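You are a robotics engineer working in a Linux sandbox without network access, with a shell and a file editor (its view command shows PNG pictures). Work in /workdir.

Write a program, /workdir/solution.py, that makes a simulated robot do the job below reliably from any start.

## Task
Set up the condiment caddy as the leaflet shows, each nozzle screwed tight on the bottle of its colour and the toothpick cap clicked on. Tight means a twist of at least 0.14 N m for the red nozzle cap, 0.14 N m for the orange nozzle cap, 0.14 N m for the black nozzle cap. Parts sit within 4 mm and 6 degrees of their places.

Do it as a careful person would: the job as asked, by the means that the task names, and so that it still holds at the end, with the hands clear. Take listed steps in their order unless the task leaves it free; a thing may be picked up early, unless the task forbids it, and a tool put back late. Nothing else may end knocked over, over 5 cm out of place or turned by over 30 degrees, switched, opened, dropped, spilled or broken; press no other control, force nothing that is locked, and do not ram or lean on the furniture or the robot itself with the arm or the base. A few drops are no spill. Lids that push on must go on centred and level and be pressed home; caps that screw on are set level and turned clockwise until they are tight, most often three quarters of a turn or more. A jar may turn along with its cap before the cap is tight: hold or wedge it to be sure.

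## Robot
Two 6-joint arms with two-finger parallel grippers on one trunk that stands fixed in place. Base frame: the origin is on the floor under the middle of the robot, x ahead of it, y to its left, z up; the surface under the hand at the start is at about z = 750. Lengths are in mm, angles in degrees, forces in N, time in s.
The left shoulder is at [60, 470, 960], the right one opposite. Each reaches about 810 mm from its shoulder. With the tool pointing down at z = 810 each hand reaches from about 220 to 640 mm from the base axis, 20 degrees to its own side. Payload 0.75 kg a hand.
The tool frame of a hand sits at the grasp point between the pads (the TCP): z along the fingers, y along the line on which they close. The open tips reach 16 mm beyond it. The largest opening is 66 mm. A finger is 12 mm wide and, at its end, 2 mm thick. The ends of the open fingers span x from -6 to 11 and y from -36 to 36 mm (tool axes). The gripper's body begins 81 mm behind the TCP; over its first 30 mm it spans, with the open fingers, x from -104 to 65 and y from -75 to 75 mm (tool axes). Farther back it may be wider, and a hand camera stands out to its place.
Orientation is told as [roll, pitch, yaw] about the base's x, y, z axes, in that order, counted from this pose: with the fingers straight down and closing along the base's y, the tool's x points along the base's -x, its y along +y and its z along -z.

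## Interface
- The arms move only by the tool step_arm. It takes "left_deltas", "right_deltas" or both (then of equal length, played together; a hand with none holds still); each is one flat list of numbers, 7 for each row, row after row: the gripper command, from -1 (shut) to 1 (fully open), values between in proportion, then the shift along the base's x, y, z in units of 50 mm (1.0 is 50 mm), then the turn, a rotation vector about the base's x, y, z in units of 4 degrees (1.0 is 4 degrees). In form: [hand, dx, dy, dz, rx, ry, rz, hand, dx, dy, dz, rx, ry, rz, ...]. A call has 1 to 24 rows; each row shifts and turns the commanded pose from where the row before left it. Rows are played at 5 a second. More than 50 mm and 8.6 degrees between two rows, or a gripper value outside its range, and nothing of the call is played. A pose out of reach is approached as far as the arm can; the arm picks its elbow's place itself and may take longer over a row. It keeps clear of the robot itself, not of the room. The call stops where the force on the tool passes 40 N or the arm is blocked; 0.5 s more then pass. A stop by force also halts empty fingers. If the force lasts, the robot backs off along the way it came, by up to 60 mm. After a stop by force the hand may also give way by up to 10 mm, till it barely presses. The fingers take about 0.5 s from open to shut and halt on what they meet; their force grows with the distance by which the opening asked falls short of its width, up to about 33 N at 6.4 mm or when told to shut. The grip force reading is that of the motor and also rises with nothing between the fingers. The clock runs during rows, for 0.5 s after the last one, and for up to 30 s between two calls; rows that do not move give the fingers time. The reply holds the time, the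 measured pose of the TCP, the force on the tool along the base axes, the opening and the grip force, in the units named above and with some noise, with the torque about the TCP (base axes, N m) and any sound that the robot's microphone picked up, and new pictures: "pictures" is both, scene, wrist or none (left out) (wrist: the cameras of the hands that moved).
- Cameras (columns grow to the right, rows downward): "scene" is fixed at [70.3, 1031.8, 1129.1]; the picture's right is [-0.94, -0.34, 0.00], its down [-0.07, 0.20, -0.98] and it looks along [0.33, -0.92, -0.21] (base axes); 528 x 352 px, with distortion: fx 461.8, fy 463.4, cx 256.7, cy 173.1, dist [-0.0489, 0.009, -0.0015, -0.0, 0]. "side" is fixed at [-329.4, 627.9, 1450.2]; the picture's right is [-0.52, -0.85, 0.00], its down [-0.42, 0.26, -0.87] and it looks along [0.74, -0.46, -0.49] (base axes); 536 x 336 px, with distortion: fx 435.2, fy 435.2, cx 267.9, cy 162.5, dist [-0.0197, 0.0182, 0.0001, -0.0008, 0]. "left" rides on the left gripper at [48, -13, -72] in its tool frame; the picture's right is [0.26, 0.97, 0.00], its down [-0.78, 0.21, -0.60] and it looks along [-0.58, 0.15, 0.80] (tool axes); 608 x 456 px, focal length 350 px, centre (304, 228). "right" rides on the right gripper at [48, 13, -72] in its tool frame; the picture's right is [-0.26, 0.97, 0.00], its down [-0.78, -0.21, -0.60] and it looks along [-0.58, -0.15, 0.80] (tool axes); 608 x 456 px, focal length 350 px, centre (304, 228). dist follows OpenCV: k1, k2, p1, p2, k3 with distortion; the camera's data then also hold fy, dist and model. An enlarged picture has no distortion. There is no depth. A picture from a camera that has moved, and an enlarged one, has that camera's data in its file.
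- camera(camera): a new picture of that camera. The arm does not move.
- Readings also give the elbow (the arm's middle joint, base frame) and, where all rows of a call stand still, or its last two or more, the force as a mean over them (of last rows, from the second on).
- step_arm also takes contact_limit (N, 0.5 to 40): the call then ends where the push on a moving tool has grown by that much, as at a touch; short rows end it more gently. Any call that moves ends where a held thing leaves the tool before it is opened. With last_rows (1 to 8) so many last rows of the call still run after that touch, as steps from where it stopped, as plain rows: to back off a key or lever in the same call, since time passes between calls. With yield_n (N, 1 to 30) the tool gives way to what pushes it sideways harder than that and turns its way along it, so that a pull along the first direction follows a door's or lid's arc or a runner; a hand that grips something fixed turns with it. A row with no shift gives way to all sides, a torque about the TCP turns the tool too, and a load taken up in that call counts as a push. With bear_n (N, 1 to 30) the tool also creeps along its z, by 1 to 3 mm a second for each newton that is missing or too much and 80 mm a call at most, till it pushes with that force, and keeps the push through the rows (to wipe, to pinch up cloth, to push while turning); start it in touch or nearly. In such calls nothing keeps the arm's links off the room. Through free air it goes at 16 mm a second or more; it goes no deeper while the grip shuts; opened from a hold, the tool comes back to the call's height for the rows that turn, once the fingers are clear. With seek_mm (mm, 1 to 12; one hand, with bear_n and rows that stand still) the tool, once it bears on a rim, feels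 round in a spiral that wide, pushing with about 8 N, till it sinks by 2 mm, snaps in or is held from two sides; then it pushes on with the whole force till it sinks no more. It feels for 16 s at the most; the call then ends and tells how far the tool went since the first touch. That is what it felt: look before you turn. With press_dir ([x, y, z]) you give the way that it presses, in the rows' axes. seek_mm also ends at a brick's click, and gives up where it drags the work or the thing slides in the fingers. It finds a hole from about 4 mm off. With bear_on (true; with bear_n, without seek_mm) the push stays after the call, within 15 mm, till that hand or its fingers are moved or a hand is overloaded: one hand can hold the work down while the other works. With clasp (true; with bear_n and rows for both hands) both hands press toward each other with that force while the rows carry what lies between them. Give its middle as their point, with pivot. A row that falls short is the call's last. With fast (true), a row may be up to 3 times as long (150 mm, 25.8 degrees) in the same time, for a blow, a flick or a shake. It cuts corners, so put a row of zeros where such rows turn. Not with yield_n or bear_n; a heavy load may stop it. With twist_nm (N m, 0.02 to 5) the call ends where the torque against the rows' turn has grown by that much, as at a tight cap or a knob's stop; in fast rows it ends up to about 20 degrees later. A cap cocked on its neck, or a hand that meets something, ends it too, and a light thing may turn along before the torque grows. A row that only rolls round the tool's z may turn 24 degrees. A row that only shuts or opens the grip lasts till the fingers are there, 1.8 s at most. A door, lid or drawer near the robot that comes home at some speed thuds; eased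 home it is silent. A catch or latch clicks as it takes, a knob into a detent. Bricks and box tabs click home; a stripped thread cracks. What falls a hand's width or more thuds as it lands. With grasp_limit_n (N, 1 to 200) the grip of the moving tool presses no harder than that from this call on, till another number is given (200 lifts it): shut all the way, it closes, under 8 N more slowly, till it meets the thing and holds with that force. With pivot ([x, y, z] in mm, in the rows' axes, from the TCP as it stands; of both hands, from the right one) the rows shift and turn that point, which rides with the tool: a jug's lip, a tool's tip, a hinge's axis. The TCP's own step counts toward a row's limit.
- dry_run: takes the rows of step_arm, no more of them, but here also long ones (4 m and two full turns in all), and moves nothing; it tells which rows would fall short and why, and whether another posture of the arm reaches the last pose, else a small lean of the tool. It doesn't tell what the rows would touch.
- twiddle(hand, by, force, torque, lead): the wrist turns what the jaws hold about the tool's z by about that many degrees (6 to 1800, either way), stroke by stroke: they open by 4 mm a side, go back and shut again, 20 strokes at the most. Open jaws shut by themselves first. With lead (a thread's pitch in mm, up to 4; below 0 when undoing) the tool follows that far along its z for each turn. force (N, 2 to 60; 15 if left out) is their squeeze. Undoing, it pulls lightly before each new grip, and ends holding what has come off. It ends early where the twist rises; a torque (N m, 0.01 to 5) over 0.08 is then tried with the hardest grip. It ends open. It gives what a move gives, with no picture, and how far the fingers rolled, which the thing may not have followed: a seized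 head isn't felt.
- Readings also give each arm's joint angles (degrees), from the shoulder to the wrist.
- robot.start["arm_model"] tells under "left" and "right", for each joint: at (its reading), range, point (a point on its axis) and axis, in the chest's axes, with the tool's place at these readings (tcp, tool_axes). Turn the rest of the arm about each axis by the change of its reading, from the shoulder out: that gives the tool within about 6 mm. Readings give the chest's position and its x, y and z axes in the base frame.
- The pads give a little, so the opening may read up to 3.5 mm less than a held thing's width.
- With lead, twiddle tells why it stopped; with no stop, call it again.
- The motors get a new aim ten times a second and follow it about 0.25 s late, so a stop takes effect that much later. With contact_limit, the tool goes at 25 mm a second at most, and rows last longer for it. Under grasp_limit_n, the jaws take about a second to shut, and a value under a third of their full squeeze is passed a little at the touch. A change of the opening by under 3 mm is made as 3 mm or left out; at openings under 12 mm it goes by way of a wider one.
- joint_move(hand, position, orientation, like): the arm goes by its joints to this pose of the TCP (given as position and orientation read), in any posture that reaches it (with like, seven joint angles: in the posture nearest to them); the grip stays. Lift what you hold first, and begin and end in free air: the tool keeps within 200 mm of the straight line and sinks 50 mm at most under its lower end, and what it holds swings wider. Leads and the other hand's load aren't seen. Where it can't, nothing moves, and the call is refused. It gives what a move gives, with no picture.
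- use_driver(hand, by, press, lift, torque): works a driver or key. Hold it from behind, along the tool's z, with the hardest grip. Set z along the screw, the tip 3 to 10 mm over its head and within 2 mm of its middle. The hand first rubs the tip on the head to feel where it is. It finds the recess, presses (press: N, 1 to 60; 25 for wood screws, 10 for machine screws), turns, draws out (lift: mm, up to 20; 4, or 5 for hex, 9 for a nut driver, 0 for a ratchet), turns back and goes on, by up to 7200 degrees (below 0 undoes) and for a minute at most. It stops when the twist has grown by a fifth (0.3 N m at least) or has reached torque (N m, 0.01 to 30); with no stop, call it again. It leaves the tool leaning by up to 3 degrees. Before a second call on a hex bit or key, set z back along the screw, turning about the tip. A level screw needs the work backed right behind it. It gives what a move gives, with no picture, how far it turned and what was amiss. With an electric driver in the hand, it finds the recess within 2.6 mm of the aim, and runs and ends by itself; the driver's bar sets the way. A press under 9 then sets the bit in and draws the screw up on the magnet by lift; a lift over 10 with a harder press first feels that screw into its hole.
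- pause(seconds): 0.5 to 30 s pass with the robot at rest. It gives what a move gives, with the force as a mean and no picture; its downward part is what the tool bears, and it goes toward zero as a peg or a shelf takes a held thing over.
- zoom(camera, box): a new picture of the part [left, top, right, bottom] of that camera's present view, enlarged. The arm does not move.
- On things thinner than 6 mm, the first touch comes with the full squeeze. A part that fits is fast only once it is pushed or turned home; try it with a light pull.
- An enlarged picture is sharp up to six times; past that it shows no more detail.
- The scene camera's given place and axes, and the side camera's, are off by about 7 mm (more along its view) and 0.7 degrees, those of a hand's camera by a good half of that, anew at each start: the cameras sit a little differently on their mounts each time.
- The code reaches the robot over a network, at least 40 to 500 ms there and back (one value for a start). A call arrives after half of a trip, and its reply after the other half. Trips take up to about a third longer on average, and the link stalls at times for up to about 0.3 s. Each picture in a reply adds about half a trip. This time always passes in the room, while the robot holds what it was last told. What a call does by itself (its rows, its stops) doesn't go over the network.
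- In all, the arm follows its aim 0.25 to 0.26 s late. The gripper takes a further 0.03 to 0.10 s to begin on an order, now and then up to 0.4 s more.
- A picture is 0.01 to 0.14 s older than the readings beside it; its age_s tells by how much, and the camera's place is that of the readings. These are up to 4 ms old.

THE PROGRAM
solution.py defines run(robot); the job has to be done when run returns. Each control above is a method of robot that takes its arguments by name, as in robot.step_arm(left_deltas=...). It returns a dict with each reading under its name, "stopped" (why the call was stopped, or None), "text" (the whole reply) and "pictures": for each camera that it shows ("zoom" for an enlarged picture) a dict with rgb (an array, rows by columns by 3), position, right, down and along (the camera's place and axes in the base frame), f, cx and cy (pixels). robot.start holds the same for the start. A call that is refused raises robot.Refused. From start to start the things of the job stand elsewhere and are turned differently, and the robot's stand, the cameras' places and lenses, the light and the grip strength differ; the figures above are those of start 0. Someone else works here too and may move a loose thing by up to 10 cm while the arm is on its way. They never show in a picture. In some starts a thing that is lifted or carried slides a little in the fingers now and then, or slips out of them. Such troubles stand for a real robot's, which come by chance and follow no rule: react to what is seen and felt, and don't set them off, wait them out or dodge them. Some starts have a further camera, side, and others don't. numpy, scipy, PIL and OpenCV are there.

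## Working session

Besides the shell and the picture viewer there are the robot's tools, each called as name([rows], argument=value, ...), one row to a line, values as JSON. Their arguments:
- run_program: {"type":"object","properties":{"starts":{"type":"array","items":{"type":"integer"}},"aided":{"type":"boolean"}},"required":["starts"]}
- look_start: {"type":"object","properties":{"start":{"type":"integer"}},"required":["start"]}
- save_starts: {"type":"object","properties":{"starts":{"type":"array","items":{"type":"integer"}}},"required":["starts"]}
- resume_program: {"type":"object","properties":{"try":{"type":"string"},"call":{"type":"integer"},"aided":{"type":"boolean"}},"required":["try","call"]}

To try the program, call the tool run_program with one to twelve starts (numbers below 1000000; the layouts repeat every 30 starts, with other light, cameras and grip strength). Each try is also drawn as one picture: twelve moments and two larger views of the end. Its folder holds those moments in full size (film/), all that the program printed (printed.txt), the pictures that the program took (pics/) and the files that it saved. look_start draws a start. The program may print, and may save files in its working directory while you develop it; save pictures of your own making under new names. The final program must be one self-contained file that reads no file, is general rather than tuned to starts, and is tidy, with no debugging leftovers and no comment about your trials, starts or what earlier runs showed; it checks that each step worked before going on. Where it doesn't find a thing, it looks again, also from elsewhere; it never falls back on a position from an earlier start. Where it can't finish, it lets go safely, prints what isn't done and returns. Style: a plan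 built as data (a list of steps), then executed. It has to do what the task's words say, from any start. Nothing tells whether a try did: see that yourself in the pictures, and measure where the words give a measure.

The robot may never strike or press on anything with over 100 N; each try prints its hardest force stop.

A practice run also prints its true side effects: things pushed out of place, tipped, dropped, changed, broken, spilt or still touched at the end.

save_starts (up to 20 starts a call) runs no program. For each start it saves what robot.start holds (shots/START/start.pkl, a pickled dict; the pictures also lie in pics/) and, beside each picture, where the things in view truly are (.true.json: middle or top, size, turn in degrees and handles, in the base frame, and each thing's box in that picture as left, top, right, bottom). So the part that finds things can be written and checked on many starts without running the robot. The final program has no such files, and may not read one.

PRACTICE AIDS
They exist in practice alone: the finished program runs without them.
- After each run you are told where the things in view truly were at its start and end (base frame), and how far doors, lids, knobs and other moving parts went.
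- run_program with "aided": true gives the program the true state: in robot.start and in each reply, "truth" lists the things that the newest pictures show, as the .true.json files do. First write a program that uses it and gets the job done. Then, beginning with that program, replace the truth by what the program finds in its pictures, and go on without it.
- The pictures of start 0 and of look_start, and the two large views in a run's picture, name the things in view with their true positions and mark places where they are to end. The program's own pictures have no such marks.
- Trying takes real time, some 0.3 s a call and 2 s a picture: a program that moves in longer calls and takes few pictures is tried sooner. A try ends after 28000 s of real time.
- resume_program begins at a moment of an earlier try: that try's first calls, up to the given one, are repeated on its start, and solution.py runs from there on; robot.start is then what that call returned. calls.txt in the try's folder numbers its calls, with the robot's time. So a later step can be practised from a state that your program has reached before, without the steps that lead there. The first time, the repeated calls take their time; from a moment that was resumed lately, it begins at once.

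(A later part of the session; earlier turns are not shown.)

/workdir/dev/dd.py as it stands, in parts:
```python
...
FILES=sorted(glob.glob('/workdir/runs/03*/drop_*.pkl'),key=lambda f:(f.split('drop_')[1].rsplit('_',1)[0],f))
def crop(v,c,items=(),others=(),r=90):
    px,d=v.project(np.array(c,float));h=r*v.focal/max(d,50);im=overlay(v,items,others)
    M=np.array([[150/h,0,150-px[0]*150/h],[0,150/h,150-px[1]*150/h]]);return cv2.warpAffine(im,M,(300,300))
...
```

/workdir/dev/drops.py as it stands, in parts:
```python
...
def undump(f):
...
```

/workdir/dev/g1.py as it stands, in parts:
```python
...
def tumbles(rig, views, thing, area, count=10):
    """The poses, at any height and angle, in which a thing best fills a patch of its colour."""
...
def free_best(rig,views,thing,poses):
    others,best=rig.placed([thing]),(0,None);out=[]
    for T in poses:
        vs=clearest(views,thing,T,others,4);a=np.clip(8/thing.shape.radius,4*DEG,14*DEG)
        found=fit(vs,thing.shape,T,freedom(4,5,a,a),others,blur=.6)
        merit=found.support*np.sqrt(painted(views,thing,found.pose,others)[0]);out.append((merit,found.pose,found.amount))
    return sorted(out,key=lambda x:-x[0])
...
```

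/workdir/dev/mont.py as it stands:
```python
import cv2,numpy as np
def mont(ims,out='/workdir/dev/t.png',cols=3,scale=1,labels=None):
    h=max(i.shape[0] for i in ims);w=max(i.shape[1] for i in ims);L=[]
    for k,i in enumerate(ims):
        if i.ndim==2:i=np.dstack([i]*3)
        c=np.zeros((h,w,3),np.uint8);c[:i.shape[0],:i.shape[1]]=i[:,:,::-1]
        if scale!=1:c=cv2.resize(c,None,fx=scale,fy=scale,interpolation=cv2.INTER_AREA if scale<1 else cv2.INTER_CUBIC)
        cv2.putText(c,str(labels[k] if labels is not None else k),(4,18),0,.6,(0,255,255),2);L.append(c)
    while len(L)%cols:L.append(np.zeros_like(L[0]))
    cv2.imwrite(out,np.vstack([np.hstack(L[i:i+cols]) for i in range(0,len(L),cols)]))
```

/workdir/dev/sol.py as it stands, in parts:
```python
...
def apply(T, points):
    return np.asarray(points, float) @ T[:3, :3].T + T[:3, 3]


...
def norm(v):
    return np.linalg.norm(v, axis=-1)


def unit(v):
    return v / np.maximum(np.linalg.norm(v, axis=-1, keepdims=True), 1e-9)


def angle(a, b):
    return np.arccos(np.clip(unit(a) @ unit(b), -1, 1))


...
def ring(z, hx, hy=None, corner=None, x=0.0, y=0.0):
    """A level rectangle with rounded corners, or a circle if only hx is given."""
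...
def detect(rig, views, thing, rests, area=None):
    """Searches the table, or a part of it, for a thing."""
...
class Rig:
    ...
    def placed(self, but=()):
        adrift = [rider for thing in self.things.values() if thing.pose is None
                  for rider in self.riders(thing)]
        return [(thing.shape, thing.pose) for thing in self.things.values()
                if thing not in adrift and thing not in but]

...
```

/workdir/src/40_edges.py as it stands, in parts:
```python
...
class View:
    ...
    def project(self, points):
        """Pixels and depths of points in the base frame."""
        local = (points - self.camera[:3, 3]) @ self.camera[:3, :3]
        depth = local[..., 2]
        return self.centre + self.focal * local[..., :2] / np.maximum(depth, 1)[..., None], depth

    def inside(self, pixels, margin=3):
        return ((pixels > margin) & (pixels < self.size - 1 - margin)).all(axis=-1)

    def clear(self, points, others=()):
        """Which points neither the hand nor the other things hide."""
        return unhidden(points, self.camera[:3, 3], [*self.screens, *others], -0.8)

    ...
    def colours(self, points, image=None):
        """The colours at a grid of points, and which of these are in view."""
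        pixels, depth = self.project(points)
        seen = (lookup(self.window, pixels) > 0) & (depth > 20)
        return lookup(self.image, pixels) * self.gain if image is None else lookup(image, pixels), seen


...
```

```bash
cd /workdir/dev; cat drops.py dd.py g1.py g3.py g4.py; cat full.py
```

```text
"""dev only: drops things on purpose and stores what the search then sees"""
from full import *
def dump(rig,views,thing,tag):
    keep=rig.robot,rig.reply,rig.first_views;rig.robot=None;rig.first_views=[];rig.reply={k:v for k,v in rig.reply.items() if k!='pictures'}
    shapes={id(v):k for k,v in vars(sol).items() if isinstance(v,sol.Shape)};shapes.update({id(f):i for i,f in enumerate(sol.FINGERS)})
    class P(pickle.Pickler):
        def persistent_id(s,o): return shapes.get(id(o)) if isinstance(o,sol.Shape) else None
    def enc(v): return v and dict(jpg=cv2.imencode('.png',v.rgb)[1],f=v.focal,cx=v.centre[0]+.5,cy=v.centre[1]+.5,camera=v.camera,screens=v.screens,gain=v.gain,earlier=enc(v.earlier))
    P(open('drop_%s_%d.pkl'%(thing.name.replace(' ','-'),S.n),'wb')).dump((rig,list(map(enc,views)),thing.name,S.truth.get(thing.name),tag));rig.robot,rig.reply,rig.first_views=keep
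def undump(f):
    class U(pickle.Unpickler):
        def persistent_load(s,k): return sol.FINGERS[k] if isinstance(k,int) else getattr(sol,k)
    rig,vs,name,tr,tag=U(open(f,'rb')).load();new=catalogue()
    for k,t in rig.things.items():
        for x in vars(new[k]):
            if x not in('pose','seated','last_seen','base','fastened','confirmed','on_base','taken_from','turned') or not hasattr(t,x): setattr(t,x,getattr(new[k],x))
    def dec(d):
        if not d: return None
        v=View({**d,'rgb':cv2.imdecode(d['jpg'],1)},d['camera'],d['screens'],d['gain']);v.earlier=dec(d.get('earlier'));return v
    return rig,list(map(dec,vs)),rig.things[name],tr,tag
DROP={}
def dropping():
    osend=sol.Rig.send
    def send(rig,arm,cs,**o):
        t=arm.load
        if t is not None and t.name in DROP and len(cs)>1 and not t.seated:
            k=DROP[t.name]
            if k<len(cs):
                del DROP[t.name];rows=[];g=min(66,arm.opening+9)
                if k>20: osend(rig,arm,cs[:k-10]);cs=cs[k-10:];k=10
                cs=cs[:k+3]
                for i,(A,B) in enumerate(zip([arm.command,*cs],cs)): rows+=[2*(g if i>=k else 0)/66-1,*(B[:3,3]-A[:3,3])/50,*rotvec(B[:3,:3]@A[:3,:3].T)/(4*DEG)]
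                rig.call('step_arm',**{arm.name+'_deltas':list(map(float,rows))});log('DROPPED',t.name,t.middle.round())
                rig.call('step_arm',**{arm.name+'_deltas':[-1.,0,0,0,0,0,0]});arm.command=cs[-1];arm.aim=arm.q
                if not arm.holds(arm.grasp.width): raise Lost(t)
                return 'caught again'
            DROP[t.name]-=len(cs)
        return osend(rig,arm,cs,**o)
    sol.Rig.send=send
def collect(robot,names,seat_first=()):
    install();dropping();rng=np.random.default_rng(int(abs(robot.start['left_position'][0]*10)))
    rig=sol.Rig(Spy(robot));sol.look_round(rig);rig.fix=rig.things['caddy'].pose@inverse(tp('caddy'))
    for n in seat_first: sol.carry_out(rig,[rig.things[n]])
    for n in names:
        t=rig.things[n]
        try:
            if t.pose is None: continue
            if t in racked(rig) and not handy(rig,t): sol.fetch(rig,t)
            for _ in range(2*(not rig.holder(t))):
                picks=stances(rig,t,t.pose,itertools.product(rig.arms,grasps_of(rig,t,False)),30)
                if not picks: break
                s=min(picks.values(),key=lambda s:s.cost+rng.uniform(0,1));sol.take(rig,t,s)
                if s.arm.load: break
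            arm=rig.holder(t)
            if not arm: continue
            late=rng.uniform()<(.15 if t.topple is None else .8);path=None
            for _ in range(30):
                P=t.pose if not lying(t) else blend(t.pose,turned(t.pose,swing(t.pose[:3,2],UP),t.pose[:3,3]),rng.uniform())
                P=turned(P,rz(rng.uniform(-1,1)),P[:3,3]);P[:3,3]=rig.things['caddy'].middle+[*rng.uniform(-110,110,2),rng.uniform(60,150)]
                if not late: P=blend(t.pose,P,rng.uniform(0,.4));P[2,3]=t.pose[2,3]+rng.uniform(0,70)
                q=arm.joints(P@inverse(arm.hold))
                if q is not None and rig.gap(arm,q,rig.obstacles(arm),None,t,arm.hold)>8:
                    path=rig.route(arm,q)
                    if path: break
            if path is None: sol.put_away(rig,arm);continue
            if late: rig.play(arm,path,160);path=[path[-1]]
            DROP[n]=0 if late else int(rng.integers(0,4))
            try: rig.play(arm,path,160,7)
            except Lost: pass
            sol.withdraw(rig,arm);rig.forget(t);near=np.r_[apply(t.last_seen,t.shape.middle)[:2],TABLE];views=[]
            rig.unknown=[(Shape([box((-130,130),(-130,130),(0,min(t.shape.high[2],125)))],step=999),pose(p=near))]
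            around=near+box((-80,0,80),(-80,0,80),[15]);views+=views_around(rig,around,2,(260,360));views+=revisit(rig,around)
            rig.unknown=[];dump(rig,views,t,'late'*late);o=S.truth[n];log('LANDED',n,late,near.round(),o['centre'],o['tilt'])
            ok=sol.recognise(rig,views,t,(*t.rests,*t.falls),(near[:2]-220,near[:2]+220))
            if not ok or norm(t.middle-o['centre'])>15:
                rig.room[Shape([box(*[(-t.shape.radius*.8,t.shape.radius*.8)]*2,(-20,25))],step=999)]=pose(p=o['centre']);t.pose=None
            for m,u in rig.things.items():
                if u is not t and u.pose is not None and m in S.truth and m!='caddy' and norm(apply(u.pose,u.shape.middle*UP)-S.truth[m]['centre'])>9: u.seated=False;u.pose=rig.fix@tp(m)
        except Trouble as e:
            log('TROUBLE',e)
            for a in rig.arms:
                try: sol.withdraw(rig,a)
                except Trouble: pass
"""offline test of the search on the drop data"""
import os;os.chdir('/tmp')
from drops import *
from mont import mont
FILES=sorted(glob.glob('/workdir/runs/03*/drop_*.pkl'),key=lambda f:(f.split('drop_')[1].rsplit('_',1)[0],f))
def crop(v,c,items=(),others=(),r=90):
    px,d=v.project(np.array(c,float));h=r*v.focal/max(d,50);im=overlay(v,items,others)
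    M=np.array([[150/h,0,150-px[0]*150/h],[0,150/h,150-px[1]*150/h]]);return cv2.warpAffine(im,M,(300,300))
if __name__=='__main__':
    ims=[];ls=[]
    for k in map(int,sys.argv[1:]):
        rig,views,t,tr,tag=undump(FILES[k]);best=sorted(views,key=lambda v:v.project(np.array(tr['centre']))[1]+999*(not v.inside(v.project(np.array(tr['centre']))[0],30)))
        for v in best[:2]: ims.append(crop(v,tr['centre'],r=t.shape.radius+30));ls.append('%d %s'%(k,t.name))
    mont(ims,cols=6,scale=.85,labels=ls)
from dd import *
def tumbles(rig, views, thing, area, count=10):
    """The poses, at any height and angle, in which a thing best fills a patch of its colour."""
    grid, shape, colour = table_grid(*area), thing.shape, thing.colour
    known = Obstacles([*rig.room.items(), *(item for item in rig.placed([thing]) if item[0] not in (CADDY,RACK))])
    layers = []
    for z in np.arange(0, 170, CELL):
        cells = (grid + z * UP).reshape(-1, 3)
        free = (rig.inside_table(cells) > -30) & (known.gaps(cells, floor=False) > -2)
        share, count_ = vote(views, grid + z * UP, colour)
        layers.append(np.where(free.reshape(share.shape), share * count_ / (count_ + 1), 0))
    volume = np.pad(layers, 1)
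    from scipy.ndimage import gaussian_filter as gf
    odds = np.maximum(gf(volume, 1) - gf(volume, shape.radius / 6), 0).ravel() ** 4 + 1e-12
    cloud = RANDOM.uniform(shape.low - 14, shape.high + 14, (3000, 3))
    out = np.min([(cloud @ planes[:, :3].T + planes[:, 3]).max(axis=1) for planes in shape.planes], axis=0)
    probes = np.vstack([cloud[out < 0][:60], cloud[abs(out - 10) < 4][:90]]) - shape.middle

    def score(middles, turns):
        cells = (middles[:, None] + probes @ turns.transpose(0, 2, 1) - grid[0, 0]) / CELL + 1.5
        z, y, x = (np.clip(cells[..., 2 - k], 0, size - 1).astype(int) for k, size in enumerate(volume.shape))
        return volume[z, y, x][:, :60].mean(axis=1) - 0.8 * np.maximum(volume[z, y, x][:, 60:], 0).mean(axis=1)

    cells = np.unravel_index(RANDOM.choice(len(odds), 6000, p=odds / odds.sum()), volume.shape)
    middles, turns = grid[0, 0] + CELL * (np.transpose(cells[::-1]) - 1), Rotation.random(6000, 0).as_matrix()
    for step in 0.8 ** np.arange(14):
        best = np.argsort(-score(middles, turns))[:80] if step == 1 else (
            score(middles, turns).reshape(80, -1).argmax(axis=1) + 30 * np.arange(80))
        change = step * RANDOM.normal(size=(2400, 6)) * (np.arange(2400) % 30 > 0)[:, None]
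        middles = middles[best].repeat(30, axis=0) + change[:, :3] * shape.radius / 6
        turns = Rotation.from_rotvec(0.4 * change[:, 3:]).as_matrix() @ turns[best].repeat(30, axis=0)
    middles,turns=middles[::30],turns[::30]
    chosen=[]
    sc=score(middles,turns)
    for k in np.argsort(-sc):
        T=pose(turns[k],middles[k]-turns[k]@shape.middle)
        if len(chosen)<count and all(distance(thing,T,P)>0.3*shape.radius for P in chosen): chosen.append(T)
    return chosen
def free_best(rig,views,thing,poses):
    others,best=rig.placed([thing]),(0,None);out=[]
    for T in poses:
        vs=clearest(views,thing,T,others,4);a=np.clip(8/thing.shape.radius,4*DEG,14*DEG)
        found=fit(vs,thing.shape,T,freedom(4,5,a,a),others,blur=.6)
        merit=found.support*np.sqrt(painted(views,thing,found.pose,others)[0]);out.append((merit,found.pose,found.amount))
    return sorted(out,key=lambda x:-x[0])
def err(t,T,tr):
    return norm(apply(T,t.shape.middle*UP)-apply(RIG.fix,tr['centre'])),angle(T[:3,2],UP)/DEG-tr['tilt']
if __name__=='__main__':
  ims=[];ls=[]
  for k in list(map(int,sys.argv[1:])) or range(len(FILES)):
    rig,views,t,tr,tag=undump(FILES[k]);RIG=rig;t0=time.time()
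    t.colour={'pot':'pale'}.get(t.name,next(iter(t.paint)))
    near=apply(t.last_seen,t.shape.middle)[:2];area=near-220-t.shape.radius/2,near+220+t.shape.radius/2
    m0,T0=detect(rig,views,t,(*t.rests,*t.falls),area);t1=time.time()
    alike=[(o.shape,o.pose) for o in rig.things.values() if o is not t and o.pose is not None and t.colour in o.paint]
    area=near-150-t.shape.radius/2,near+150+t.shape.radius/2;P=tumbles(rig,[v.without(alike) for v in views],t,area);t2=time.time();r=free_best(rig,views,t,P)
    print(k,t.name,tr['centre'][2],tr['tilt'],'flat %.2f'%m0,T0 is not None and '%.0f/%.0f'%err(t,T0,tr),'| prop','%.0f/%.0f'%min((err(t,T,tr) for T in P),key=lambda e:e[0]+abs(e[1])/3),'| free %.2f %.0f/%.0f'%(r[0][0],*err(t,r[0][1],tr)),'%.0f %.0f %.0fs'%(t1-t0,t2-t1,time.time()-t2),flush=True)
    if len(sys.argv)>1:
        for v in clearest(views,t,pose(p=np.array(tr['centre'])-t.shape.middle),[],3): ims.append(crop(v,tr['centre'],[(t.shape,r[0][1])],r=t.shape.radius+30));ls.append('%d %s'%(k,t.name))
  if ims: mont(ims,cols=6,scale=.85,labels=ls)
from dd import *
F34=[f for f in FILES if '/034' in f]
def changes(view):
    old=view.earlier;P=view.camera[:3,3]+(view.camera[:3,:3]@np.array([[-.3,.3,.3,-.3],[-.3,-.3,.3,.3],[1,1,1,1]])).T*330
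    H=cv2.getPerspectiveTransform(*(np.float32(v.project(P)[0]) for v in(old,view)))
    a=np.log(view.image+15);b=np.log(cv2.warpPerspective(old.image,H,tuple(view.size),borderMode=cv2.BORDER_REPLICATE)+15)
    b+=np.median(a-b,axis=(0,1))
    k=np.ones((3,3));d=a-np.clip(a,cv2.erode(b,k),cv2.dilate(b,k));d=norm(d-.6*d.mean(2,keepdims=True))
    return d**2/(d**2+.05**2)
if __name__=='__main__':
    print([(k,f.split('drop_')[1][:-4]) for k,f in enumerate(F34)])
    ims=[]
    for k in map(int,sys.argv[1:]):
        rig,views,t,tr,tag=undump(F34[k]);vs=[v for v in views if v.earlier]
        for v in clearest(vs,t,pose(p=np.array(tr['centre'])-t.shape.middle),rig.placed([t]),2):
            ims+=[v.rgb,(changes(v)*255).astype('u1')]
    mont(ims,cols=4,scale=.6)
from g3 import *
from g1 import free_best
from scipy.ndimage import gaussian_filter as gf
def volumes(rig,views,thing,grid,colour):
    known = Obstacles([*rig.room.items(), *(item for item in rig.placed([thing]) if item[0] not in (CADDY,RACK))])
    alike=[(o.shape,o.pose) for o in rig.things.values() if o is not thing and o.pose is not None and colour in o.paint]
    moved=[(o.shape,T) for o,T0 in rig.first_places.items() if o.pose is None or distance(o,o.pose,T0)>6 for T in (T0,o.pose) if T is not None]
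    cv=[v.without(alike) for v in views];ch=[]
    for v in views:
        if v.earlier:
            w=v.without(moved);w.window=w.window*v.earlier.window;ch.append((w,changes(v)))
    A,B=[],[]
    for z in np.arange(0,150,CELL):
        g=grid+z*UP;cells=g.reshape(-1,3)
        free=((rig.inside_table(cells) > -30) & (known.gaps(cells, floor=False) > -2)).reshape(g.shape[:2])
        s,c=vote(cv,g,colour);A.append(free*s*c/(c+1))
        tot=cnt=0
        for w,im in ch:
            x,seen=w.colours(g,im);tot=tot+seen*(1-x);cnt=cnt+seen
        B.append(free*np.exp(-tot)*(cnt+1)/(cnt+2))
    return np.array(A),np.array(B)
def tumbles(volume,thing,grid,count=10):
    shape=thing.shape;volume=np.pad(volume,1)
    odds = np.maximum(gf(volume, 1) - gf(volume, shape.radius / 6), 0).ravel() ** 4 + 1e-12
    cloud = RANDOM.uniform(shape.low - 14, shape.high + 14, (3000, 3))
    out = np.min([(cloud @ planes[:, :3].T + planes[:, 3]).max(axis=1) for planes in shape.planes], axis=0)
    probes = np.vstack([cloud[out < 0][:60], cloud[abs(out - 10) < 4][:90]]) - shape.middle
    def score(middles, turns):
        cells = (middles[:, None] + probes @ turns.transpose(0, 2, 1) - grid[0, 0]) / CELL + 1.5
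        z, y, x = (np.clip(cells[..., 2 - k], 0, size - 1).astype(int) for k, size in enumerate(volume.shape))
        return volume[z, y, x][:, :60].mean(axis=1) - HALO * volume[z, y, x][:, 60:].mean(axis=1)
    cells = np.unravel_index(RANDOM.choice(len(odds), 6000, p=odds / odds.sum()), volume.shape)
    middles, turns = grid[0, 0] + CELL * (np.transpose(cells[::-1]) - 1), Rotation.random(6000, 0).as_matrix()
    for step in 0.8 ** np.arange(14):
        best = np.argsort(-score(middles, turns))[:80] if step == 1 else (
            score(middles, turns).reshape(80, -1).argmax(axis=1) + 30 * np.arange(80))
        change = step * RANDOM.normal(size=(2400, 6)) * (np.arange(2400) % 30 > 0)[:, None]
        middles = middles[best].repeat(30, axis=0) + change[:, :3] * shape.radius / 6
        turns = Rotation.from_rotvec(0.4 * change[:, 3:]).as_matrix() @ turns[best].repeat(30, axis=0)
    middles,turns=middles[::30],turns[::30];chosen=[]
    for k in np.argsort(-score(middles,turns)):
        T=pose(turns[k],middles[k]-turns[k]@shape.middle)
        if len(chosen)<count and all(distance(thing,T,P)>0.3*shape.radius for P in chosen): chosen.append(T)
    return chosen
HALO=.7
def err(t,T,tr):
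    return norm(apply(T,t.shape.middle*UP)-apply(RIG.fix,tr['centre'])),angle(T[:3,2],UP)/DEG-tr['tilt']
if __name__=='__main__':
  for k in map(int,sys.argv[1:]):
    rig,views,t,tr,tag=undump(F34[k]);RIG=rig;colour={'pot':'pale'}.get(t.name,next(iter(t.paint)))
    near=apply(t.last_seen,t.shape.middle)[:2];area=near-130-t.shape.radius/2,near+130+t.shape.radius/2;grid=table_grid(*area)
    m0,T0=detect(rig,views,t,(*t.rests,*t.falls),area);A,B=volumes(rig,views,t,grid,colour);out=[]
    for V in(A,B,B*(A+.1)):
        P=tumbles(V,t,grid);r=free_best(rig,views,t,P)
        out.append('%.0f/%.0f'%min((err(t,T,tr) for T in P),key=lambda e:e[0]+abs(e[1])/3)+' > %.2f %.0f/%.0f'%(r[0][0],*err(t,r[0][1],tr)))
    print(k,t.name,tr['centre'][2],tr['tilt'],'flat %.2f'%m0,T0 is not None and '%.0f/%.0f'%err(t,T0,tr),'|',' | '.join(out),flush=True)
from wrap import *
def whole(robot,resume=None,limit=6,only=None):
    install()
    if only: sol.PLAN=[(n,[t for t in ts if t in only]) for n,ts in sol.PLAN if set(ts)&set(only)]
    def looked(r,dt,rig):
        out=[]
        for n,t in rig.things.items():
            if t.pose is None: out.append(n+' MISSING')
            elif n in S.truth:
                e=sol.distance(t,t.pose,getattr(rig,'fix',np.eye(4))@tp(n))
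                if e>4: out.append('%s off %.0f'%(n,e))
        log('LOOKED',rig.table[0],out,'%.0fs cpu'%dt);checkpoint(rig,'survey')
    def calibrated(r,dt,rig,*a):
        if 'caddy' in S.truth: rig.fix=rig.things['caddy'].pose@inverse(tp('caddy'))
        log('CALIBRATED',len(r),'%.0fs cpu'%dt,getattr(rig,'fix',np.eye(4))[:3,3].round(1),[(a.errors[:6]/DEG).round(1) for a in rig.arms])
    hook('look_round',looked);hook('calibrate',calibrated)
    hook('free_hands',lambda r,dt,rig:checkpoint(rig,''))
    hook('best_order',lambda r,dt,rig,ts:log('ORDER',[t.name for t in r],'%.0fs'%dt))
    hook('inspect',before=lambda rig,t:log('INSPECT'))
    hook('put_away',before=lambda rig,a:log('PUT AWAY'))
    hook('take_stock',before=lambda rig:log('STOCK'))
    S.troubles=0
    def troubled(rig,e,b):
        S.troubles+=1
        if S.troubles>=limit or S.t>2400: raise RuntimeError('dev abort')
    hook('recover',before=troubled)
    hook('slide_rack',lambda r,dt,rig,g:log('SLID',(rig.things['rack'].pose-g)[:3,3].round(1),'home %.0f'%distance(rig.things['rack'],rig.things['rack'].pose,rig.things['rack'].taken_from) if rig.things['rack'].taken_from is not None else ''),before=lambda rig,g:log('SLIDE',rig.things['rack'].pose[:2,3].round(),g[:2,3].round(),round(wrap(heading(g[:3,0])-heading(rig.things['rack'].pose[:3,0]))/DEG)))
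    hook('square_up',lambda r,dt,rig,a,b:log('SQUARED %.1f'%(askew(b)/DEG),rel(b)))
    if resume:
        rig=restore(robot,*resume);S.rig=rig;real=sol.Rig
        for k in('bumps','snaps'): setattr(rig,k,getattr(rig,k,0))
        sol.Rig=lambda r:rig
    sol.run(Spy(robot))
```

```bash
cd /workdir/dev; cat wrap.py sm.py
```

```text
"""development wrapper: logs calls, truth against belief, checkpoints"""
import sol,exp,pickle,time,functools,traceback,sys
from exp import *
LOG=open('log.txt','w');S=type('S',(),{})();S.n=0;S.t=0;S.truth={};S.shots=[];S.rig=None;S.depth=0;S.views=[];S.k=0;S.age={};S.held=set()
def log(*a): print('%4d %5.0f'%(S.n,S.t),' '*S.depth,*a,file=LOG,flush=True)
class Spy:
    def __init__(s,robot): s.r=robot;s.start=robot.start;s.Refused=robot.Refused;S.truth.update({NAMES.get(o['name'],o['name']):o for o in robot.start.get('truth',[])})
    def __getattr__(s,name):
        f=getattr(s.r,name)
        def g(**k):
            r=f(**k);S.n+=1;S.t=r.get('time',S.t)
            S.fresh={NAMES.get(o['name'],o['name']):o for o in r.get('truth',[])}
            if S.rig: S.held|={a.load.name for a in S.rig.arms if a.load}
            for n,o in S.fresh.items():
                p=S.truth.get(n);S.age[n]=S.n
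                if p and n not in S.held and (norm(np.subtract(o['centre'],p['centre']))>(2.5 if n=='caddy' else 5) or abs(o['tilt']-p['tilt'])>6): log('MOVED',n,p['centre'],p['tilt'],'->',o['centre'],o['tilt'])
                if S.rig and n in S.rig.things and not S.rig.holder(S.rig.things[n]): S.held.discard(n)
            S.truth.update(S.fresh)
            extra=[l for l in r['text'].split('\n') if l and not l.startswith(('left_','right_','time','chest','truth','picture','new pic','stops so far','stopped in','left joints allow','right joints allow'))]
            if r.get('stopped') or (extra and name not in('camera','zoom')) or 'heard' in r['text']: log('!!',(r.get('stopped') or '')[:110],[e[:110] for e in extra])
            return r
        return g
def tp(n): return tpose(S.truth[n]) if n in S.truth else None
def rel(t):
    A,B=tp(t.base.name),tp(t.name)
    if A is None or B is None: return ''
    L=inverse(A@t.seat)@B;return 'true off seat %s tilt %.1f yaw %.1f'%(L[:3,3].round(1),S.truth[t.name]['tilt'],wrap(heading(L[:3,0]),t.period or 2*np.pi)/DEG)
def hook(name,after=None,before=None,owner=sol):
    f=getattr(owner,name)
    def g(*a,**k):
        if before: before(*a,**k)
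        t0=time.process_time();S.depth+=1
        try: r=f(*a,**k)
        except Trouble as e: S.depth-=1;log(name,'raised',e);raise
        S.depth-=1
        if after: after(r,time.process_time()-t0,*a,**k)
        return r
    setattr(owner,name,g)
def st(s): return '%s tilt %.0f z%.0f x%.0f w%.0f op %.0f at %s lean %.0f'%(s.arm.name[0].upper(),s.grasp.tilt/DEG,s.grasp.point[2],s.grasp.point[0],s.grasp.width,s.opening,s.pose[:3,3].round(),angle(s.pose[:3,2],UP)/DEG)
def state(rig,arm):
    r=rig.reply;return 'miss %s F %s M %s op %.1f'%((arm.tool()[:3,3]-arm.tool(arm.aim)[:3,3]).round(1),r[arm.name+'_wrist_force'],r[arm.name+'_wrist_torque'],arm.opening)
def save_view(keep=0):
    while len(S.views)>keep:
        v=S.views.pop(0)
        if v.items: cv2.imwrite('v%03d.jpg'%v.k,overlay(v,v.items)[:,:,::-1],[1,88])
def install(deep=True):
    hook('plan_transfer',lambda r,dt,rig,t:log('NO PLAN',t.name,'%.0fs'%dt) if r is None else log('PLAN',t.name,'%.1f'%r[0],st(r[2]),r[1],st(r[3]),'%.0fs'%dt))
    hook('plan_onward',lambda r,dt,rig,a:log('ONWARD',a.load.name,*((r[1],st(r[2]),'%.1f'%r[2].cost) if r else ['NONE']),'%.0fs'%dt))
    hook('recognise',lambda r,dt,rig,v,t,*a:log('recognise',t.name,r,r and t.middle.round(),'true',S.truth.get(t.name,{}).get('centre')) if not r or t.last_seen is not None else None)
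    hook('locate',before=lambda rig,t:log('LOCATE',t.name))
    hook('recover',before=lambda rig,e,b:log('RECOVER',e,b))
    hook('check_seat',lambda r,dt,rig,v,t:log('CHECK',t.name,t.seated,np.round(np.array(misfit(t,t.base.pose,t.pose))/[1,1,DEG],1),rel(t)))
    hook('shut_on',lambda r,dt,rig,a,t,g,T:log('shut',t.name,state(rig,a)))
    hook('settle',lambda r,dt,rig,a,*x,**k:log('settled',r.round(1)),owner=sol.Rig)
    hook('wiggle',lambda r,dt,rig,a,T,x:log('wiggled',x,'h %.1f'%height_over(a,T),state(rig,a)))
    hook('lower',lambda r,dt,rig,a,T,h,x:log('lowered',h,r,'h %.1f'%height_over(a,T),state(rig,a)))
    hook('line_up',lambda T,dt,rig,a,w,l:T is None or log('lined',np.round(np.array(misfit(a.load,T@a.hold@inverse(a.load.seat),a.load.pose))/[1,1,DEG],1),rel(a.load)))
    hook('watch',lambda r,dt,rig,a:log('watch',r and ((r.tool()@r.mount)[:3,3]-a.load.middle).round(),'%.1fs'%dt))
    hook('press_home',lambda r,dt,rig,a,p,f:log('pressed',r,state(rig,a)))
    hook('sight_cap',lambda r,dt,rig,v,t:log('cap',np.round(np.array(misfit(t,t.base.pose,t.pose))/[1,1,DEG],1),rel(t),t.shape is NOZZLE and 'bottle %.1f true %s'%(askew(t.base)/DEG,rel(t.base)[-5:])))
    hook('plan_strokes',lambda r,dt,rig,t:log('STROKES',t.name,'%.1f'%r[0],r[1] and (r[1].name,len(r[2])*10-10,round(angle(r[2][0][:3,2],-UP)/DEG)),'%.1fs'%dt))
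    hook('twisted',lambda r,dt,rig,a,t,k:log('twisted %.0f'%t.turned,k and k[16:75],'M6 %.2f'%(np.array(rig.reply[a.name+'_wrist_torque'])@a.reading[:3,2]/a.reading[2,2]),state(rig,a)))
    hook('let_go',before=lambda rig,a,*o:log('let go',state(rig,a)))
    hook('play',lambda r,dt,rig,a,p,speed=80,*x,**k:log('play',speed,state(rig,a)) if speed<=25 else None,owner=sol.Rig)
    S.raw=[]
    def sent(r,dt,rig,a,cs,**k): S.rig=rig;S.raw.append(dict(n=S.n,arm=a.name,cmd=np.array([unchain(shifted(T,-a.shoulder)) for T in cs]),q=a.q,aim=a.aim,F=rig.reply[a.name+'_wrist_force']+rig.reply[a.name+'_wrist_torque'],load=a.load and a.load.name,stop=r,bias=a.bias,sense=a.sense))
    hook('send',sent,owner=sol.Rig)
    def snapped(v,dt,rig,arm,*a): save_view(4);S.k+=1;v.items=[];v.k=S.k;S.views.append(v)
    hook('snap',snapped,owner=sol.Rig)
    ofit=sol.fit;osight=sol.sight
    def sight(rig,views,t,spread):
        last=[]
        def fit(*a,**k): last.append(ofit(*a,**k));return last[-1]
        sol.fit=fit;old=t.pose
        try: return osight(rig,views,t,spread)
        finally:
            sol.fit=ofit;f=max(last,key=lambda f:f.support);tr=S.truth.get(t.name) if S.age.get(t.name,-9)>S.n-len(views)*3 else None
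            for v in views:
                if hasattr(v,'items'): v.items.append((t.shape,f.pose))
            log('v'+','.join('%03d'%getattr(v,'k',0) for v in views),t.name,' '.join('%.2f/%d'%(x.support,x.amount) for x in last),'d',(apply(f.pose,t.shape.middle)-apply(old,t.shape.middle)).round(1),(rotvec(f.pose[:3,:3]@old[:3,:3].T)/DEG).round(1),'err',tr and (apply(f.pose,t.shape.middle*UP)-apply(getattr(rig,'fix',np.eye(4)),tr['centre'])).round(1))
    sol.sight=sight
    oload=sol.sight_load
    def sight_load(rig,views,arm):
        last=[];t=arm.load;old=t.pose
        def fit(*a,**k): last.append(ofit(*a,**k));return last[-1]
        sol.fit=fit;r=oload(rig,views,arm);sol.fit=ofit;tr=S.truth.get(t.name) if S.age.get(t.name,-9)>S.n-len(views)*3 else None
        for v in views:
            if hasattr(v,'items'): v.items.append((t.shape,t.pose))
        log('v'+','.join('%03d'%getattr(v,'k',0) for v in views),'held',t.name,r,'%.2f/%d'%(last[0].support,last[0].amount),len(last)>1 and '%.2f'%max(f.support for f in last[1:]),'d',(t.middle-apply(old,t.shape.middle)).round(1),(rotvec(t.pose[:3,:3]@old[:3,:3].T)/DEG).round(1),'err',tr and (apply(t.pose,t.shape.middle*UP)-apply(getattr(rig,'fix',np.eye(4)),tr['centre'])).round(1),'op',arm.opening)
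        return r
    sol.sight_load=sight_load
def checkpoint(rig,tag):
    keep=rig.robot,rig.reply,rig.first_views;rig.robot=None;rig.first_views=[];rig.reply={k:v for k,v in rig.reply.items() if k!='pictures'}
    shapes={id(v):k for k,v in vars(sol).items() if isinstance(v,sol.Shape)}
    class P(pickle.Pickler):
        def persistent_id(s,o): return shapes.get(id(o)) if isinstance(o,sol.Shape) else None
    P(open('ck_%d.pkl'%S.n,'wb')).dump((rig,S.truth));rig.robot,rig.reply,rig.first_views=keep;log('CHECKPOINT',tag)
def restore(robot,run,n):
    class U(pickle.Unpickler):
        def persistent_load(s,k): return getattr(sol,k)
    rig,tr=U(open('/workdir/runs/%s/ck_%d.pkl'%(run,n),'rb')).load();S.truth=tr;rig.robot=Spy(robot);S.n=n
    new=catalogue()
    for a in rig.arms: a.straining=False
    rig.reply.setdefault('text','')
    rig.things.setdefault('rack',new['rack'])
    for k,t in rig.things.items():
        for f in vars(new[k]):
            if f not in('pose','seated','last_seen','base','fastened','confirmed','on_base','taken_from','turned') or not hasattr(t,f): setattr(t,f,getattr(new[k],f))
    return rig
def quick(robot,run):
    """reuses a stored calibration and survey"""
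    from dt import prep
    rig0,views,tr=prep(run);d=pickle.load(open(f'/workdir/runs/{run}/survey.pkl','rb'))
    rig=sol.Rig(Spy(robot));rig.fix=d['caddy']@inverse(d['truth']['caddy']);rig.table=rig0.table;rig.unknown=[]
    for a,e,v in zip(rig.arms,d['errors'],(views[8],views[0])): a.set_errors(e);a.gain=v.gain
    for n,T in tr.items():
        if n!='card': rig.things[n].pose=T
    for n in('card','leaflet'): sol.recognise(rig,views,rig.things[n],rig.things[n].rests)
    return rig
def which(robot):
    p=np.array(robot.start['left_position']+robot.start['right_position'])
    return min(RUNS,key=lambda r:norm(p-np.array((lambda s:s['left_position']+s['right_position'])(pickle.load(open('/workdir/shots/%s/start.pkl'%r.split('start')[1],'rb'))))))
def guarded(f):
    def g(robot):
        t0=time.time()
        try: f(robot)
        except Exception: log(traceback.format_exc());print(traceback.format_exc()[-90:])
        pickle.dump(getattr(S,'raw',[]),open('raw.pkl','wb'))
        save_view();print('%d calls %.0f s sim %.0f s real %.0f s cpu'%(S.n,S.t,time.time()-t0,time.process_time()))
    return g
"""summary of a run's logs"""
import sys,re,glob
for d in sorted(glob.glob('/workdir/runs/%s_start*'%sys.argv[1]),key=lambda d:int(d.split('start')[1])):
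    if len(sys.argv)>2 and d.split('start')[1] not in sys.argv[2:]: continue
    print('==',d.split('/')[-1]);L=open(d+'/log.txt').read().split('\n');last=None;n=0
    cur=None;lined=wig=0
    for l in L:
        m=re.match(r' *(\d+) +(\d+) +(.*)',l)
        if not m:
            if l: print(l[:150])
            continue
        k,t,s=m.groups()
        if s.startswith('lined'): lined+=1
        if s.startswith('wiggled'): wig+=1
        if s.startswith('CHECK '):
            if lined>2 or wig>1 or 'False' in s: print(k,'lined',lined,'wig',wig,s[6:110])
            lined=wig=0
        if s.startswith(('MOVED','RECOVER','!!','LOCATE','PUT AWAY','STOCK','NUDGE')) and 'twist' not in s and 'snap' not in s and 'torque grew' not in s:
            key=s[:40]
            if key!=last and n<14: print(k,s[:130]);n+=1
            last=key
```

```bash
cd /workdir/runs; grep -l "" 02[1-9]*/log.txt 03[0-4]*/log.txt 2>/dev/null | wc -l; for f in 02[1-9]*/log.txt 03[0-4]*/log.txt; do grep -H -n -i -E "slip|left the|no longer|thud" $f | grep -v DROPPED | cut -c1-200 | head -3; done | grep -v -E "^03[34]" | head -40; cat ../start0/*.txt 2>/dev/null | head -5; ls ../start0 ../start0/pics
```

```text
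72
021_start12/log.txt:33:  55    96    !! None ['heard: thud']
021_start12/log.txt:37:  65   112     !! stopped in row 6 (left hand): the held thing left the tool; the commanded pose is now the measured one ['stopped in row 6 (left hand): the held thing left the 
021_start12/log.txt:43:  67   117   !! stopped in row 19 (left hand): the force on the tool passed its limit at 40 N (the readings are from after the stop); the commanded pose is now the measured one 
021_start28/log.txt:58:  90   166   !! stopped in row 5 (left hand): the held thing left the tool; the commanded pose is now the measured one ['stopped in row 5 (left hand): the held thing left the to
021_start5/log.txt:95: 163   275     !! None ['heard: thud']
023_start13/log.txt:398: 254   384    !! stopped in row 17 (right hand): the held thing left the tool; the commanded pose is now the measured one ["right joints allow a turn about the tool's z of: [11
023_start13/log.txt:432: 275   414    !! stopped in row 16 (right hand): the held thing left the tool; the commanded pose is now the measured one ["right joints allow a turn about the tool's z of: [11
023_start28/log.txt:245: 150   279    !! stopped in row 18 (right hand): the held thing left the tool; the commanded pose is now the measured one ["right joints allow a turn about the tool's z of: [11
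023_start28/log.txt:278: 168   310    !! stopped in row 14 (right hand): the held thing left the tool; the commanded pose is now the measured one ["right joints allow a turn about the tool's z of: [13
024_start13/log.txt:53:  62    98    !! stopped in row 6 (left hand): the held thing left the tool; the commanded pose is now the measured one []
024_start7/log.txt:30:  38    83    !! stopped in row 3 (right hand): the held thing left the tool; the commanded pose is now the measured one []
025_start8/log.txt:524: 708  1318    !!  ['heard: thud, thud']
029_start16/log.txt:15:  75   185     !!  ['heard: thud, thud, thud']
032_start29/log.txt:17:  81   199    !! stopped in row 6 (right hand): the held thing left the tool; the commanded pose is now the measured one []
032_start3/log.txt:485: 629  1064    !! stopped in row 8 (left hand): the held thing left the tool; the commanded pose is now the measured one []
../start0:
pics

../start0/pics:
000_left.json
000_left.png
000_right.json
000_right.png
000_scene.json
000_scene.png
000_side.json
000_side.png
```

```bash
cd /workdir/dev; cat sub.py; cat > h1.py <<'EOF'
from dd import *
from g1 import tumbles,free_best
def uneven(rig,views,thing,T,z):
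    r=thing.shape.high[0];points=apply(T,np.vstack([ring(z,k*r)[::4] for k in(.2,.4,.55,.7)]));normal=unit(points.mean(0)-apply(T,thing.shape.middle));out=[]
    for v in views:
        rgb,seen=v.colours(points[None]);seen=seen[0]&v.clear(points,rig.placed([thing]));f=normal@unit(v.camera[:3,3]-points[0])
        if f>.3 and seen.mean()>.8: out.append((round(f,2),round(float(norm(np.log(rgb[0][seen]+15).std(0))),2)))
    return out
ims=[];ls=[]
for k,f in enumerate(FILES):
    if not any(n in f for n in('drop_cup','drop_jar','drop_pot')): continue
    rig,views,t,tr,tag=undump(f);c=apply(rig.fix,tr['centre']);area=c[:2]-70,c[:2]+70
    t.colour={'pot':'pale'}.get(t.name,next(iter(t.paint)))
    m,T=max([detect(rig,views,t,(*t.rests,*t.falls),area)]+[x[:2] for x in free_best(rig,views,t,tumbles(rig,views,t,area,4))],key=lambda x:x[0])
    if T is None: continue
    print(k,t.name,tr['tilt'],'%.2f e%.0f tilt %.0f'%(m,norm(apply(T,t.shape.middle)-c),angle(T[:3,2],UP)/DEG),'\n   foot',[x[1] for x in uneven(rig,views,t,T,0)],'top',[x[1] for x in uneven(rig,views,t,T,t.shape.high[2])],flush=True)
    for z in (0,t.shape.high[2]):
        p=apply(T,[0,0,z]);n=unit(p-apply(T,t.shape.middle));vs=[v for v in views if v.inside(v.project(p)[0],20)]
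        if vs and m>.3: ims.append(crop(max(vs,key=lambda v:n@unit(v.camera[:3,3]-p)),p,r=40));ls.append('%d %s'%(k,'top' if z else 'foot'))
mont(ims,cols=8,scale=.5,labels=ls)
EOF
OMP_NUM_THREADS=1 python3 h1.py 2>&1 | sed 's/np.float64//g'
```

```text
def sub(f,a,b,n=1):
    f='/workdir/src/'+f if '/' not in f else f
    s=open(f).read();assert a in s,(f,a);assert n!=1 or s.count(a)==1,('many',f,a);open(f,'w').write(s.replace(a,b))
22 cup 90 0.34 e1 tilt 90 
   foot [] top [0.31]
23 cup 90 0.36 e1 tilt 90 
   foot [0.11] top []
24 cup 0 0.08 e47 tilt 72 
   foot [] top [0.54]
34 jar 90 0.64 e0 tilt 90 
   foot [] top []
35 jar 90 0.62 e1 tilt 91 
   foot [0.03] top []
36 jar 0 0.69 e2 tilt 180 
   foot [0.09, 0.19] top []
37 jar cap 0 0.73 e1 tilt 178 
   foot [0.03] top []
38 jar cap 180 0.72 e1 tilt 177 
   foot [0.29, 0.23, 0.26, 0.24, 0.29, 0.21, 0.23] top []
39 jar cap 0 0.77 e1 tilt 179 
   foot [0.04] top []
40 jar cap 0 0.83 e2 tilt 180 
   foot [0.01, 0.03, 0.02, 0.01, 0.02, 0.05] top []
41 jar cap 0 0.84 e1 tilt 180 
   foot [0.01, 0.05, 0.02, 0.06, 0.05, 0.01] top []
52 pot 90 0.50 e1 tilt 90 
   foot [0.11, 0.12, 0.14] top []
53 pot 0 0.09 e63 tilt 0 
   foot [] top []
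54 pot 0 0.59 e0 tilt 0 
   foot [] top [0.39, 0.32, 0.35, 0.37, 0.25]
55 pot 0 0.16 e7 tilt 89 
   foot [0.25] top []
56 pot 90 0.54 e0 tilt 90 
   foot [0.12] top []
```

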